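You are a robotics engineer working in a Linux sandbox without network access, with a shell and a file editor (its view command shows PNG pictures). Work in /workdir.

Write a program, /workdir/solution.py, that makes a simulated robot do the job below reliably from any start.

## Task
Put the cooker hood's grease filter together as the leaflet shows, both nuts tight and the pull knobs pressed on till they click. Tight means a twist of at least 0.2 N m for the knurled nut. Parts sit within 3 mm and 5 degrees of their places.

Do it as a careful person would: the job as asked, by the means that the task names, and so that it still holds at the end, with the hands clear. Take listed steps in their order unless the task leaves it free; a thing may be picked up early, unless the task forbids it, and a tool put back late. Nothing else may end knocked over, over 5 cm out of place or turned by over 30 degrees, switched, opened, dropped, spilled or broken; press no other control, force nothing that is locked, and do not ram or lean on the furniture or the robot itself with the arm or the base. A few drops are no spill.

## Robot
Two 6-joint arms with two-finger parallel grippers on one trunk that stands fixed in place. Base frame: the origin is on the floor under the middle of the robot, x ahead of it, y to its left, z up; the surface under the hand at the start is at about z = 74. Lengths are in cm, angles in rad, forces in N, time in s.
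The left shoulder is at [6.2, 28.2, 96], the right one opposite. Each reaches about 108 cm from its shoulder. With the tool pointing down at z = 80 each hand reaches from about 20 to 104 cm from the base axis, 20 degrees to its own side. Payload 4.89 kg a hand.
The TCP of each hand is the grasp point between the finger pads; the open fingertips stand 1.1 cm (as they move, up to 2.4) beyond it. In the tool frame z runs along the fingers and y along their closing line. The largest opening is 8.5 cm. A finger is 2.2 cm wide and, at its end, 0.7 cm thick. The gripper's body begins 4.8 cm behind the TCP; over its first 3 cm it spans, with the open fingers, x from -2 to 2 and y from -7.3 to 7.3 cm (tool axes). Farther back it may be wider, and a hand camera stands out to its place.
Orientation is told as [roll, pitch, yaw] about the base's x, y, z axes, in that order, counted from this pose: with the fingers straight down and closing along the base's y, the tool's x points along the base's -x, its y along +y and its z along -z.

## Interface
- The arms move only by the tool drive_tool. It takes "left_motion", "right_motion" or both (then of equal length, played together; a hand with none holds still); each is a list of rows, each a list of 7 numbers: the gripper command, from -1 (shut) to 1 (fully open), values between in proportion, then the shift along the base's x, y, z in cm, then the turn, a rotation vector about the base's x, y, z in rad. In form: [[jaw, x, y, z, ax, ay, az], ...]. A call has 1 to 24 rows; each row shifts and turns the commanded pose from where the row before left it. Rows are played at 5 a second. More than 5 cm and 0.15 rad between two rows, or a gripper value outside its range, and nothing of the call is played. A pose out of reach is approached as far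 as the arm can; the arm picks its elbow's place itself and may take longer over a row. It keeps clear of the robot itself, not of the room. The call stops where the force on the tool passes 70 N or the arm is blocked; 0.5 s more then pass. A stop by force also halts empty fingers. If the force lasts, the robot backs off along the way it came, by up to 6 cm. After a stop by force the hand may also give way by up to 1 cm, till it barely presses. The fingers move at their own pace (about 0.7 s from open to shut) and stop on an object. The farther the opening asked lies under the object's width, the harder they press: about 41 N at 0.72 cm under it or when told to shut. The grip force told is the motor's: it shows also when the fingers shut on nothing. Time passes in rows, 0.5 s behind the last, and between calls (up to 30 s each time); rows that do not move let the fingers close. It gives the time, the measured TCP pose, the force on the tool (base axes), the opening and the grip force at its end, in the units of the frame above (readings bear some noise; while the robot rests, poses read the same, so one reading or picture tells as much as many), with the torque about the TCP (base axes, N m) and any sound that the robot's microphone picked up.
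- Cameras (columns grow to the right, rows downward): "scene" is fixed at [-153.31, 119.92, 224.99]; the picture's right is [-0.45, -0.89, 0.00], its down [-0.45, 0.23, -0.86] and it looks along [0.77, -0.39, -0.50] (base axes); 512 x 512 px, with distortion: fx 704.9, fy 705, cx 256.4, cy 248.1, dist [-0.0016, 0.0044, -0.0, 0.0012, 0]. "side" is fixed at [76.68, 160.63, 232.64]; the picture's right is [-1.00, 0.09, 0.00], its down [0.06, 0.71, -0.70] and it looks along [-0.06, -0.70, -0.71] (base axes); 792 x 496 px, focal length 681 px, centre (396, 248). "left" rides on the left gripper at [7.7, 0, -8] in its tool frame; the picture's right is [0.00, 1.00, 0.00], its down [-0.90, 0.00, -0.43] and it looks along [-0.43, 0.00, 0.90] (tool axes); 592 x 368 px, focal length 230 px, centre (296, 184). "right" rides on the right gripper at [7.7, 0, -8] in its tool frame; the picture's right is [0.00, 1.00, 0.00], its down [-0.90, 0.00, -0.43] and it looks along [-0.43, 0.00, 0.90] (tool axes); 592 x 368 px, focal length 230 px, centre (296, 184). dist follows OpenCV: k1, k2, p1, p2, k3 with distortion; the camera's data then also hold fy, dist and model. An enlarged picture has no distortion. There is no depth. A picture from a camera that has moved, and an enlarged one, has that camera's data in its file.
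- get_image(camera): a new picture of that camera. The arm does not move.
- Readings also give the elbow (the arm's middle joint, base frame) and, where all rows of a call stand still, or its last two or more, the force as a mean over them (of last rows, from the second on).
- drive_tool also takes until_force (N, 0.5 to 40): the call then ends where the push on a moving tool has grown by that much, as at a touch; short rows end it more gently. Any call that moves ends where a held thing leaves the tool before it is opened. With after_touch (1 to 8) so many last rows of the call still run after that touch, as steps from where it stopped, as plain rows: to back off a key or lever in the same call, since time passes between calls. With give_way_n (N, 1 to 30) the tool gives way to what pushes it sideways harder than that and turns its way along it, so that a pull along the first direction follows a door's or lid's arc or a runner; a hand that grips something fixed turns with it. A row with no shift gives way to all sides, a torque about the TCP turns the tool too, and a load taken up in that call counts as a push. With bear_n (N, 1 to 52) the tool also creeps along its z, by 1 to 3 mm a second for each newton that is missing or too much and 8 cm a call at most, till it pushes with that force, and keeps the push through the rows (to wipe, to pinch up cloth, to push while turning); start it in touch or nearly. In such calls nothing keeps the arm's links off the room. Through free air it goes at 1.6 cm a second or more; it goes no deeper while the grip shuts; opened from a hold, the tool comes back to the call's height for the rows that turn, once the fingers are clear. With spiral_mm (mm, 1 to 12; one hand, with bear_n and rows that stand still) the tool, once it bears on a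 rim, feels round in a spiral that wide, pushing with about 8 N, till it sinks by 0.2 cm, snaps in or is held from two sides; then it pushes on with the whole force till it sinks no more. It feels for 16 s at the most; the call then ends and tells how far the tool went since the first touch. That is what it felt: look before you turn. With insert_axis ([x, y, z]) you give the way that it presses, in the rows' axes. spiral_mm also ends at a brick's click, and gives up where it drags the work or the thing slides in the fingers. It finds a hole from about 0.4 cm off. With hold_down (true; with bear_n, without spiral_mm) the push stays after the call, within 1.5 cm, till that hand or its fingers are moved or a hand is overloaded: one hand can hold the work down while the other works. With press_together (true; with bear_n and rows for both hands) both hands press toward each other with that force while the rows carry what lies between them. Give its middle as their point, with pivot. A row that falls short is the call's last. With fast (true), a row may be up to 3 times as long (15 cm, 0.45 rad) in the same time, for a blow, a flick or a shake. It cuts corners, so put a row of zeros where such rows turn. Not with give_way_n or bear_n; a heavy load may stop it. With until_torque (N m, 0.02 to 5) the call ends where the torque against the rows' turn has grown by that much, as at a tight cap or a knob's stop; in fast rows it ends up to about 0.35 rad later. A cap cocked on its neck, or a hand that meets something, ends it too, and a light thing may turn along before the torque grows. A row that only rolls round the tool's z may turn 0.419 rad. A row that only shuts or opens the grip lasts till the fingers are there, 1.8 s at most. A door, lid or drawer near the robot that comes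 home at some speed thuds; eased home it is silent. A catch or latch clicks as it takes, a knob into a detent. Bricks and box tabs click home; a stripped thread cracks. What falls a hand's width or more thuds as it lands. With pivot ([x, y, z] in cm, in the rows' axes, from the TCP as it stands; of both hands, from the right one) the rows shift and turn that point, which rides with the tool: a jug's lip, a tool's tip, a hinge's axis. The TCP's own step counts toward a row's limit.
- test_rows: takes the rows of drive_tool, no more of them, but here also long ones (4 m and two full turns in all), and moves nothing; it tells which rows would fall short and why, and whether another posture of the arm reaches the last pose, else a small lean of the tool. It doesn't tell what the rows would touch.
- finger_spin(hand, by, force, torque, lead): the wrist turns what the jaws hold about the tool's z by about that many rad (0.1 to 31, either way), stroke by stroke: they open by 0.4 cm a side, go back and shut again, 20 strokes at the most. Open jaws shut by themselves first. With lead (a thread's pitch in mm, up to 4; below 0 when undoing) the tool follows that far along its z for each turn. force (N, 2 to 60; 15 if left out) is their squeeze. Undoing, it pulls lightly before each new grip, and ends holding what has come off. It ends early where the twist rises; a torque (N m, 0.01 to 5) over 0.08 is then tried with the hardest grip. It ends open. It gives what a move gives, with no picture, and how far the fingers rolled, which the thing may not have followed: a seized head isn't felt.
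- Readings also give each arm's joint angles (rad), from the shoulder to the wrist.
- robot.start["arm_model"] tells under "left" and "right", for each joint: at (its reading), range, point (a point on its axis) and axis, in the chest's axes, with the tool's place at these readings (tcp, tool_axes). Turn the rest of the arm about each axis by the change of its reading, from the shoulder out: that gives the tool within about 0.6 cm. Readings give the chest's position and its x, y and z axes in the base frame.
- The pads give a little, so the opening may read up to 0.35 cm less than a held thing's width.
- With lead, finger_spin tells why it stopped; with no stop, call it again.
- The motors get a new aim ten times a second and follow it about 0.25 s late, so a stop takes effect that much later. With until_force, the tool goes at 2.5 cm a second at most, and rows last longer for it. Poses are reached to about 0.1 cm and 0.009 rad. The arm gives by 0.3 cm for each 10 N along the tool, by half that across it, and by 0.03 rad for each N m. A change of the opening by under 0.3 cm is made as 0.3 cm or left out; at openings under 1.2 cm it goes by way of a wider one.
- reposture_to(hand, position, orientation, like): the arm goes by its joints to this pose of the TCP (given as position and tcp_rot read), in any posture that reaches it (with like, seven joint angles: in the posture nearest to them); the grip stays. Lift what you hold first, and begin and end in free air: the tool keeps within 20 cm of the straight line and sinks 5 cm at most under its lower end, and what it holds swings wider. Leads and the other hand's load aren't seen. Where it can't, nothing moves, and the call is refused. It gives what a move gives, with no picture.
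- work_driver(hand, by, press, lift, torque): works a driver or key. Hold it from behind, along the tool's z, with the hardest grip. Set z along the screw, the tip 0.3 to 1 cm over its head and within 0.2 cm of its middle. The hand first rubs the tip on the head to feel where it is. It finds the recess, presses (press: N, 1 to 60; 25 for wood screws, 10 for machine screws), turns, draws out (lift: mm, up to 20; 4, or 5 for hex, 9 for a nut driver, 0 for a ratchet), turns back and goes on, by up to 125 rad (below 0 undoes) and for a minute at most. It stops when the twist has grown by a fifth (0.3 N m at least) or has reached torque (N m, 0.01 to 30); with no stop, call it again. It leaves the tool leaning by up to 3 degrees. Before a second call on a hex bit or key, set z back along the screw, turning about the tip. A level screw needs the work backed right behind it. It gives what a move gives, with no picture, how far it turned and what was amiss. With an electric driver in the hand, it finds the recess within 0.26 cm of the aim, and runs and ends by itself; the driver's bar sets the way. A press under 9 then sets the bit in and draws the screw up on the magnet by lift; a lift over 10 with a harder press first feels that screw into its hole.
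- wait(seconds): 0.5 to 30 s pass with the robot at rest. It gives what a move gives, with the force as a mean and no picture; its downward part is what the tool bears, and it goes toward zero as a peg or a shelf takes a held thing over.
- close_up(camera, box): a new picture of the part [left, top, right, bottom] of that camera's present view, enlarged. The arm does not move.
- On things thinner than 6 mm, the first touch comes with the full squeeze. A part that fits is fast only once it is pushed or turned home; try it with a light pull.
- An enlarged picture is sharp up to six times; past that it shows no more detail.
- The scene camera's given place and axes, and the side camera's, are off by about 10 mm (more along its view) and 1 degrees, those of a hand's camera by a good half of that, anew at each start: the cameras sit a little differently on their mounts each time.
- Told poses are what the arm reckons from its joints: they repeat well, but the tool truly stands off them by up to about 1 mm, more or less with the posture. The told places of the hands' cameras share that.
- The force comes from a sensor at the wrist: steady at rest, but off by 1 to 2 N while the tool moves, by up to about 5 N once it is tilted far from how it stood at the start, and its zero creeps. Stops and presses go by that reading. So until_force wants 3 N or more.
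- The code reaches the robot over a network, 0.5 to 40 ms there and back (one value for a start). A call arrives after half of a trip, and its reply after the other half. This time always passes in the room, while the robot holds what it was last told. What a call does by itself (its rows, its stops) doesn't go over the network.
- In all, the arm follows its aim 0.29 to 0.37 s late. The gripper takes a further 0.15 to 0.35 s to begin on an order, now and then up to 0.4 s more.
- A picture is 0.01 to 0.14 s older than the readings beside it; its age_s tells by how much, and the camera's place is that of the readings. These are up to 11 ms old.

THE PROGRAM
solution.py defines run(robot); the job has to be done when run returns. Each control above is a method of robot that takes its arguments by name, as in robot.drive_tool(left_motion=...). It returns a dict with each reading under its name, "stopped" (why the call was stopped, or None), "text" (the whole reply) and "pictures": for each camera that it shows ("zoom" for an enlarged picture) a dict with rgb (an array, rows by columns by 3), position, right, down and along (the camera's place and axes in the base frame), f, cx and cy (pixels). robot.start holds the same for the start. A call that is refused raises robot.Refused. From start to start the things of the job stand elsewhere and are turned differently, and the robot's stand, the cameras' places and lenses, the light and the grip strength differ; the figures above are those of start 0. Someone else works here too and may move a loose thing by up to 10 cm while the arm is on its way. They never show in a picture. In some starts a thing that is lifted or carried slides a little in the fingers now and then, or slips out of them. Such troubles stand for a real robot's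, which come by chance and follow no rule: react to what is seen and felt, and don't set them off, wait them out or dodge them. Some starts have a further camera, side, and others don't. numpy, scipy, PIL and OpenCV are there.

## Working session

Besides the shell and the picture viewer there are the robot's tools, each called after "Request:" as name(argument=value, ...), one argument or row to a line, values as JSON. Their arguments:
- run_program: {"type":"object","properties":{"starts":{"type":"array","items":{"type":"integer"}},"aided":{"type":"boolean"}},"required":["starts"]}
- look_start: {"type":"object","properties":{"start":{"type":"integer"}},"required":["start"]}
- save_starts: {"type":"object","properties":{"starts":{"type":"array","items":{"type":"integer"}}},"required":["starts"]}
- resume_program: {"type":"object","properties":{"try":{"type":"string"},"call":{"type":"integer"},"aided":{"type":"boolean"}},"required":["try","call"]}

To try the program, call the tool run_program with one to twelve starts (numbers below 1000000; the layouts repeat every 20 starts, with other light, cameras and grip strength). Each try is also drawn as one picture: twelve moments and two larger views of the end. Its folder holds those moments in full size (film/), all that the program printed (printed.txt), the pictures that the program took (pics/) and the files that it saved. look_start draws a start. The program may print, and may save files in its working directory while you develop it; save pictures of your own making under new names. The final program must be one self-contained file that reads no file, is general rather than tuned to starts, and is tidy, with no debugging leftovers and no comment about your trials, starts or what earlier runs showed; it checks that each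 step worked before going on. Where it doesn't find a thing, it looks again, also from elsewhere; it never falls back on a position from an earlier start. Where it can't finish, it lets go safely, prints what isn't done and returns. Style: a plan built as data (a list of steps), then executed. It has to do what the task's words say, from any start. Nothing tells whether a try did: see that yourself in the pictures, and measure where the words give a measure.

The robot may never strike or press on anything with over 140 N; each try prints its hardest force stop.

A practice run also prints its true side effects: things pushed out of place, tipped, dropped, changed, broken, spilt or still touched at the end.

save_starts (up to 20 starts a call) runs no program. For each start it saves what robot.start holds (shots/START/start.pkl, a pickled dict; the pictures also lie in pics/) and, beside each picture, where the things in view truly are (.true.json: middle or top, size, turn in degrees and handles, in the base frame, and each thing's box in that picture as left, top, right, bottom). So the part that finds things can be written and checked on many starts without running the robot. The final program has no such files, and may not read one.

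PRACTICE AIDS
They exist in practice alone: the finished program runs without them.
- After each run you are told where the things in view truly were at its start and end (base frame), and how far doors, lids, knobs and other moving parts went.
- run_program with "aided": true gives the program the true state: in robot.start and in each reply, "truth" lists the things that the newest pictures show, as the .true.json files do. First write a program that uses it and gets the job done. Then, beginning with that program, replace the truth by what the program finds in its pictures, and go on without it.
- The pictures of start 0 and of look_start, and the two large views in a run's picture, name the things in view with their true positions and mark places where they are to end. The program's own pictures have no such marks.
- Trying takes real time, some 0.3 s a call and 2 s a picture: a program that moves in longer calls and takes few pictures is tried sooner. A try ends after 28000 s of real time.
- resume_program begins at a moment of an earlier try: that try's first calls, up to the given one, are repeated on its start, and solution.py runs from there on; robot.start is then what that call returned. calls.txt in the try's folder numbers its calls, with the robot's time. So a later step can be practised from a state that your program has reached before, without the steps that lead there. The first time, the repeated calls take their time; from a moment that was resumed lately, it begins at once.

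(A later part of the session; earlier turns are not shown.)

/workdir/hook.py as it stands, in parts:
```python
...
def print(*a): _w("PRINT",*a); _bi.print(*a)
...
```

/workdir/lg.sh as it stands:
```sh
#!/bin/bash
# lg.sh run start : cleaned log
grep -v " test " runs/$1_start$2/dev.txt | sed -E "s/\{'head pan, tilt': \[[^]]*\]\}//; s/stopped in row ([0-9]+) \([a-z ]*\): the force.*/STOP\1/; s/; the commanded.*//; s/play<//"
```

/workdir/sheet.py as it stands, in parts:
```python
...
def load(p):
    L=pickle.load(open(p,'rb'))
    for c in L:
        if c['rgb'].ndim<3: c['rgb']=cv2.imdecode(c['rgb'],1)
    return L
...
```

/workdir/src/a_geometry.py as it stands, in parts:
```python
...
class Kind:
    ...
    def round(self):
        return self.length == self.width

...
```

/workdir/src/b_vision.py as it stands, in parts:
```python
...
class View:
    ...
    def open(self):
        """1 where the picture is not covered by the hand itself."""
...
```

View /workdir/tmp/a.png

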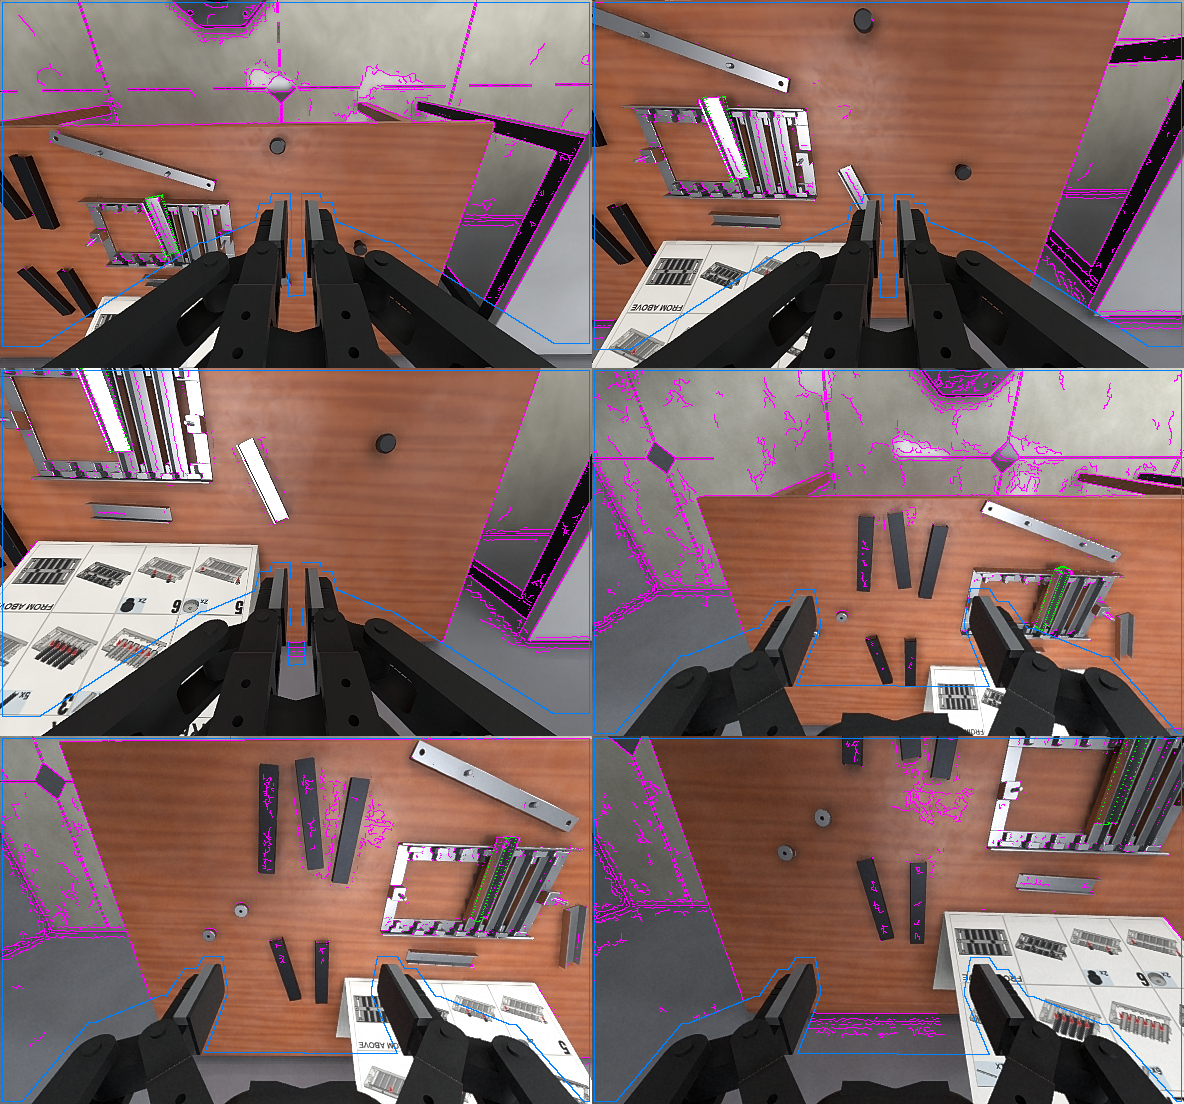

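```bash
cd /workdir && python3 - <<'E'
import pickle,numpy as np
s=pickle.load(open('shots/0/start.pkl','rb')); m=s['arm_model']['left']
for k in m: print(k,np.round(np.array(m[k],float),2).tolist())
E
ls runs/015_start11/pics | sed -n 1,30p | tr '\n' ' '; grep -n "get_image\|close_up" runs/015_start11/calls.txt | head -8;  ./lg.sh 015 11 | awk '/STEP clamp/{c++} c==1' | cut -c1-200 | head -75
```

```text
at [-0.01, 0.32, 0.0, 1.39, 1.71, 1.57, -0.01]
range [[-2.97, 2.97], [-1.66, 1.95], [0.0, 0.0], [0.03, 2.86], [-1.15, 4.76], [-2.97, 2.97], [-3.05, 3.05]]
point [[6.0, 42.0, 0.0], [6.15, 28.2, 0.0], [6.15, 28.2, 0.0], [19.42, 41.45, 40.33], [58.22, 41.88, 34.82], [58.37, 29.18, 34.82], [68.37, 29.29, 24.83]]
axis [[0.0, 0.0, -1.0], [-0.01, 1.0, 0.0], [0.0, 0.0, 0.0], [-0.01, 1.0, 0.0], [0.01, -1.0, 0.0], [1.0, 0.01, 0.0], [-0.0, 0.0, 1.0]]
slides [0.0, 0.0, 0.0, 0.0, 0.0, 0.0, 0.0]
tcp [68.38, 29.28, 10.62]
tool_axes [[-1.0, 0.0, -0.0], [0.0, 1.0, -0.0], [0.0, -0.0, -1.0]]
000_left.json 000_left.png 000_right.json 000_right.png 000_scene.json 000_scene.png 005_left.json 005_left.png 008_left.json 008_left.png 011_left.json 011_left.png 016_right.json 016_right.png 019_right.json 019_right.png 023_right.json 023_right.png 026_left.json 026_left.png 029_left.json 029_left.png 030_zoom.json 030_zoom.png 034_left.json 034_left.png 035_zoom.json 035_zoom.png 038_left.json 038_left.png 4:4 5.2 s get_image
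7:7 7.2 s get_image
10:10 9.2 s get_image
14:14 14.6 s get_image
17:17 16.6 s get_image
20:20 18.4 s get_image
22:22 28.9 s get_image
25:25 32.3 s get_image
STEP clamp bar call 381
382 t=551 move<rise r [67.13, 8.09, 88.02] [-0.003, 0.002, -0.145] gap 8.52 F [1.3, 0.8, -0.3] M [-0.12, 0.18, -0.02]   
383 t=556 move<park r [43.98, -48.06, 105.98] [-0.004, 0.004, -0.007] gap 8.52 F [1.0, 0.5, 0.0] M [-0.03, 0.16, -0.01]   
385 t=558 open_to<pick l [44.0, 48.04, 105.97] [-0.003, 0.007, 0.0] gap 3.81 F [0.1, -0.3, -0.5] M [0.05, 0.02, 0.01]   
386 t=563 move<travel l [55.33, 7.46, 82.6] [-0.002, 0.004, -1.555] gap 3.81 F [-0.1, -0.5, -0.6] M [0.08, -0.02, 0.01]   
   fit#116 sight bar sup 0.59 d [-0.043, -0.032, 0.0, 0.0, 0.0, 0.001] at [55.276, 7.533, 73.977, 0.0, 0.0, -1.556]
388 t=564 move<pick l [55.25, 7.56, 80.62] [-0.003, 0.004, -1.555] gap 3.81 F [0.5, -0.5, -0.2] M [0.07, 0.07, 0.01]   
389 t=567 feel<pick l [55.26, 7.51, 76.7] [-0.003, 0.004, -1.555] gap 3.81 F [0.0, -0.2, -0.5] M [0.03, -0.01, 0.01]   
   fit#117 sight bar sup 0.55 d [0.003, -0.017, 0.0, 0.0, 0.0, -0.001] at [55.258, 7.53, 73.977, 0.0, 0.0, -1.557]
392 t=568 move<pick l [55.27, 7.51, 76.72] [-0.002, 0.004, -1.555] gap 3.81 F [0.1, -0.2, -0.6] M [0.04, 0.0, 0.01]   
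393 t=571 open_to<pick l [55.25, 7.51, 76.72] [-0.002, 0.002, -1.555] gap 2.19 F [-0.3, -0.3, -0.9] M [0.1, -0.03, 0.01]   
394 t=574 move<travel l [69.47, 10.68, 83.26] [0.0, 0.003, -1.71] gap 2.19 F [0.0, -0.1, -2.3] M [0.02, 0.0, 0.01]   
   fit#118 measure_grip bar sup 0.55 d [0.022, 0.019, 0.02, 0.001, -0.009, -0.003] at [69.489, 10.678, 80.536, 0.001, -0.006, -1.713]
   fit#119 locate_frame frame sup 0.66 d [0.123, -0.055, 0.036, 0.0, 0.0, -0.001] at [69.007, 6.621, 74.013, 0.0, 0.0, -0.143]
397 t=576 move<travel l [68.96, 6.62, 82.14] [-0.002, 0.012, -1.712] gap 2.19 F [-0.1, -0.4, -2.1] M [0.07, -0.01, 0.0]   
   fit#120 locate_frame frame sup 0.59 d [0.012, -0.018, 0.026, 0.0, 0.0, 0.0] at [69.016, 6.602, 74.003, 0.0, 0.0, -0.143]
400 t=578 move<settle l [69.05, 6.55, 82.16] [-0.002, 0.012, -1.712] gap 2.19 F [0.2, 0.0, -1.9] M [0.02, 0.03, 0.01]   
401 t=583 feel<insert l [69.02, 6.62, 79.24] [-0.003, 0.003, -1.712] gap 2.19 F [0.4, -0.6, -1.7] M [0.11, 0.06, 0.01] STOP23
402 t=585 open_to<release l [69.01, 6.61, 79.26] [0.002, 0.01, -1.712] gap 2.64 F [0.1, -0.6, -0.8] M [0.1, 0.02, 0.01]   
403 t=587 move<release l [69.01, 6.59, 83.79] [0.005, 0.016, -1.712] gap 2.64 F [-0.3, -0.2, -1.0] M [0.05, -0.05, 0.0]   
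404 t=590 open_to<check l [69.01, 6.59, 83.81] [0.007, 0.018, -1.712] gap 8.52 F [0.1, -0.3, -0.9] M [0.06, 0.01, 0.0]   
405 t=593 move<check l [67.06, 6.85, 86.96] [0.0, 0.002, -0.143] gap 8.52 F [-0.1, -0.8, -1.1] M [0.14, -0.02, 0.0]   
   fit#121 locate_frame frame sup 0.46 d [-0.023, 0.013, -0.009, 0.0, 0.0, -0.001] at [68.995, 6.618, 73.968, 0.0, 0.0, -0.143]
   fit#122 check bar sup 0.49 d [0.0, 0.0, 0.065, -0.0, 0.004, -0.0] at [68.995, 6.618, 76.533, 0.0, 0.004, 1.427]
STEP nut at -13.5 call 407
408 t=595 move<rise l [67.07, 6.86, 87.97] [0.0, 0.002, -0.143] gap 8.52 F [0.3, -0.8, -0.9] M [0.12, 0.03, 0.0]   
409 t=599 move<park l [44.03, 47.95, 105.93] [0.002, 0.003, 0.0] gap 8.52 F [0.6, -0.3, -0.6] M [0.07, 0.08, 0.0]   
411 t=601 open_to<pick r [44.0, -48.05, 105.98] [-0.004, 0.004, -0.007] gap 4.23 F [0.4, 1.1, -0.1] M [-0.13, 0.07, 0.01]   
412 t=605 move<travel r [75.46, -35.45, 82.87] [-0.004, 0.004, -0.009] gap 4.23 F [1.0, 0.4, 0.5] M [-0.06, 0.12, 0.02]   
   fit#123 sight nut sup 0.72 d [-0.01, 0.029, 0.0, 0.0, 0.0, 0.0] at [75.405, -35.43, 74.014, 0.0, 0.0, 0.0]
414 t=606 move<pick r [75.47, -35.42, 80.82] [-0.004, 0.004, -0.007] gap 4.23 F [1.0, 0.5, 0.4] M [-0.06, 0.13, 0.01]   
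415 t=609 feel<pick r [75.46, -35.47, 76.87] [-0.004, 0.004, -0.007] gap 4.23 F [1.1, 0.7, -0.2] M [-0.09, 0.14, 0.02]   
   fit#124 sight nut sup 0.70 d [0.013, -0.007, 0.0, 0.0, 0.0, 0.0] at [75.418, -35.437, 74.014, 0.0, 0.0, 0.0]
418 t=611 move<pick r [75.46, -35.47, 76.87] [-0.004, 0.004, -0.007] gap 4.23 F [1.0, 0.5, -0.1] M [-0.07, 0.14, 0.02]   
419 t=613 open_to<pick r [75.47, -35.47, 76.88] [0.0, 0.0, -0.003] gap 2.55 F [0.7, 0.2, 0.2] M [-0.03, 0.09, 0.0]   
420 t=617 move<travel r [63.15, -6.23, 83.38] [0.004, 0.0, -0.145] gap 2.55 F [1.1, 0.9, 0.2] M [-0.11, 0.15, 0.01]   
   fit#125 measure_grip nut sup 0.72 d [-0.069, 0.055, 0.094, -0.001, -0.005, 0.0] at [63.04, -6.147, 80.609, 0.003, -0.005, -0.145]
   fit#126 locate_frame frame sup 0.49 d [-0.133, 0.099, 0.01, 0.0, 0.0, -0.0] at [68.878, 6.736, 74.025, 0.0, 0.0, -0.144]
423 t=619 move<travel r [67.03, -6.68, 82.2] [-0.003, 0.003, -0.145] gap 2.55 F [1.0, 0.7, -0.5] M [-0.09, 0.13, 0.0]   
   fit#127 locate_frame frame sup 0.65 d [0.004, -0.0, 0.025, 0.0, 0.0, 0.001] at [68.882, 6.734, 74.04, 0.0, 0.0, -0.143]
426 t=621 move<settle r [67.03, -6.68, 82.21] [-0.003, 0.003, -0.145] gap 2.55 F [0.8, 0.6, -0.3] M [-0.07, 0.12, 0.0]   
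427 t=622 move<settle r [67.18, -6.68, 82.21] [-0.003, 0.003, -0.145] gap 2.55 F [0.8, 1.2, 0.0] M [-0.16, 0.1, -0.01]   
428 t=623 move<settle r [67.03, -6.69, 82.19] [-0.003, 0.003, -0.145] gap 2.55 F [0.6, 0.5, -0.3] M [-0.06, 0.07, 0.0]   
429 t=624 move<settle r [67.04, -6.7, 82.19] [-0.003, 0.003, -0.145] gap 2.55 F [0.3, 0.8, -0.5] M [-0.1, 0.04, 0.0]   
430 t=625 move<settle r [67.11, -6.76, 82.18] [-0.003, 0.003, -0.145] gap 2.55 F [0.5, 0.9, -0.5] M [-0.11, 0.08, 0.01]   
431 t=626 move<settle r [67.11, -6.76, 82.18] [-0.003, 0.003, -0.145] gap 2.55 F [0.0, 0.7, -0.4] M [-0.09, 0.0, 0.01]   
432 t=628 feel<insert r [67.08, -6.76, 81.68] [-0.003, 0.003, -0.145] gap 2.55 F [0.1, 1.0, -0.5] M [-0.13, 0.12, 0.01] STOP7
433 t=646 insert<perform r [67.26, -6.91, 80.85] [0.005, 0.007, -0.136] gap 2.52 F [2.6, 8.1, 5.2] M [-0.16, 0.19, 0.03]  {'the right tool went since the first touch': [0.2, -0.18, -0.09]} 
434 t=714 screw_tight<perform<_dump r [67.17, -6.88, 80.62] [0.002, 0.005, -2.223] gap 3.81 F [1.3, 0.6, 0.2] M [-0.09, 0.19, 0.02]  {'fingers rolled': 17.802, 'strokes': 7} 
435 t=779 screw_tight<perform<_dump r [67.14, -6.88, 80.47] [0.004, -0.004, -2.209] gap 3.81 F [1.3, 0.5, 0.6] M [-0.07, 0.16, 0.02]  {'fingers rolled': 15.708, 'strokes': 6} 
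436 t=828 screw_tight<perform<_dump r [67.14, -6.88, 80.38] [-0.002, -0.004, -0.271] gap 3.84 F [0.9, 0.7, 0.4] M [-0.09, 0.13, -0.01] the twist at the wrist rose to the torque asked for {'fingers rol
437 t=831 open_to<release r [67.14, -6.88, 80.39] [-0.003, -0.004, -0.271] gap 3.03 F [0.9, 0.9, 0.5] M [-0.13, 0.13, -0.01]   
438 t=833 move<release r [67.14, -6.89, 84.91] [-0.002, -0.004, -0.272] gap 3.03 F [0.7, 0.7, -0.1] M [-0.1, 0.1, 0.01]   
439 t=835 open_to<check r [67.14, -6.89, 84.91] [-0.002, -0.004, -0.272] gap 8.52 F [0.8, 1.0, 0.2] M [-0.14, 0.12, 0.0]   
440 t=836 move<check r [64.94, -6.35, 87.04] [-0.002, -0.005, -0.146] gap 8.52 F [1.0, 0.8, 0.1] M [-0.08, 0.14, 0.0]   
   fit#128 locate_frame frame sup 0.51 d [0.182, -0.175, 0.01, 0.0, 0.0, -0.0] at [69.037, 6.535, 74.024, 0.0, 0.0, -0.143]
   fit#129 check nut sup 0.72 d [0.0, 0.0, -0.058, 0.0, 0.0, 0.0] at [67.113, -6.827, 77.466, 0.0, 0.0, -0.143]
STEP nut at +13.5 call 442
444 t=839 open_to<pick r [64.94, -6.35, 87.03] [-0.002, -0.005, -0.146] gap 4.2 F [1.1, 0.5, 0.1] M [-0.05, 0.16, 0.0]   
445 t=842 move<travel r [77.87, -29.93, 82.8] [0.002, 0.0, 0.004] gap 4.2 F [1.0, 0.4, 0.1] M [-0.06, 0.15, 0.02]   
   fit#130 sight nut sup 0.69 d [-0.005, -0.047, 0.0, 0.0, 0.0, 0.0] at [77.86, -29.899, 74.014, 0.0, 0.0, 0.0]
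447 t=843 move<pick r [77.88, -29.91, 80.8] [0.002, 0.0, 0.004] gap 4.17 F [0.5, 0.7, 0.7] M [-0.1, 0.07, 0.03]   
448 t=846 feel<pick r [77.92, -29.9, 76.86] [0.002, 0.0, 0.004] gap 4.17 F [0.9, 0.9, 0.8] M [-0.12, 0.14, 0.01]   
   fit#131 sight nut sup 0.72 d [0.04, 0.041, 0.0, 0.0, 0.0, 0.0] at [77.9, -29.858, 74.014, 0.0, 0.0, 0.0]
451 t=848 move<pick r [77.93, -29.9, 76.88] [0.002, 0.0, 0.004] gap 4.17 F [0.5, 0.7, 0.6] M [-0.1, 0.09, 0.01]   
452 t=850 open_to<pick r [77.93, -29.9, 76.88] [-0.002, 0.003, -0.002] gap 2.55 F [0.6, 1.1, 0.7] M [-0.13, 0.11, 0.0]   
453 t=855 move<travel r [66.98, 20.48, 83.4] [0.003, 0.0, -0.145] gap 2.55 F [0.8, 0.6, 0.1] M [-0.1, 0.09, 0.0]   
   fit#132 measure_grip nut sup 0.70 d [-0.067, 0.032, 0.026, -0.001, -0.003, 0.0] at [66.898, 20.533, 80.561, 0.002, -0.003, -0.145]
   fit#133 locate_frame frame sup 0.47 d [0.024, -0.026, 0.036, 0.0, 0.0, 0.002] at [69.057, 6.506, 74.05, 0.0, 0.0, -0.141]
456 t=857 move<travel r [71.02, 19.86, 82.32] [0.003, 0.0, -0.145] gap 2.55 F [0.6, 1.0, -0.1] M [-0.15, 0.07, 0.02]   
   fit#134 locate_frame frame sup 0.64 d [0.041, 0.023, 0.025, 0.0, 0.0, -0.001] at [69.101, 6.523, 74.039, 0.0, 0.0, -0.142]
459 t=858 move<settle r [71.09, 19.86, 82.29] [-0.005, 0.004, -0.145] gap 2.55 F [0.8, 0.7, 0.1] M [-0.09, 0.1, 0.02]   
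460 t=861 feel<insert r [71.07, 19.84, 80.94] [-0.004, 0.004, -0.145] gap 2.55 F [0.9, 1.0, 1.2] M [-0.15, 0.12, 0.02] STOP12
461 t=928 screw_tight<perform<_dump r [70.96, 19.82, 80.74] [0.01, 0.0, -2.058] gap 3.84 F [1.4, 0.4, 0.4] M [-0.06, 0.18, 0.02]  {'fingers rolled': 17.628, 'strokes': 7} 
462 t=988 screw_tight<perform<_dump r [71.05, 19.83, 80.63] [-0.012, -0.002, 0.018] gap 3.87 F [0.9, 0.9, 1.0] M [-0.16, 0.14, 0.01]  {'fingers rolled': 7.33, 'strokes': 6} 
```

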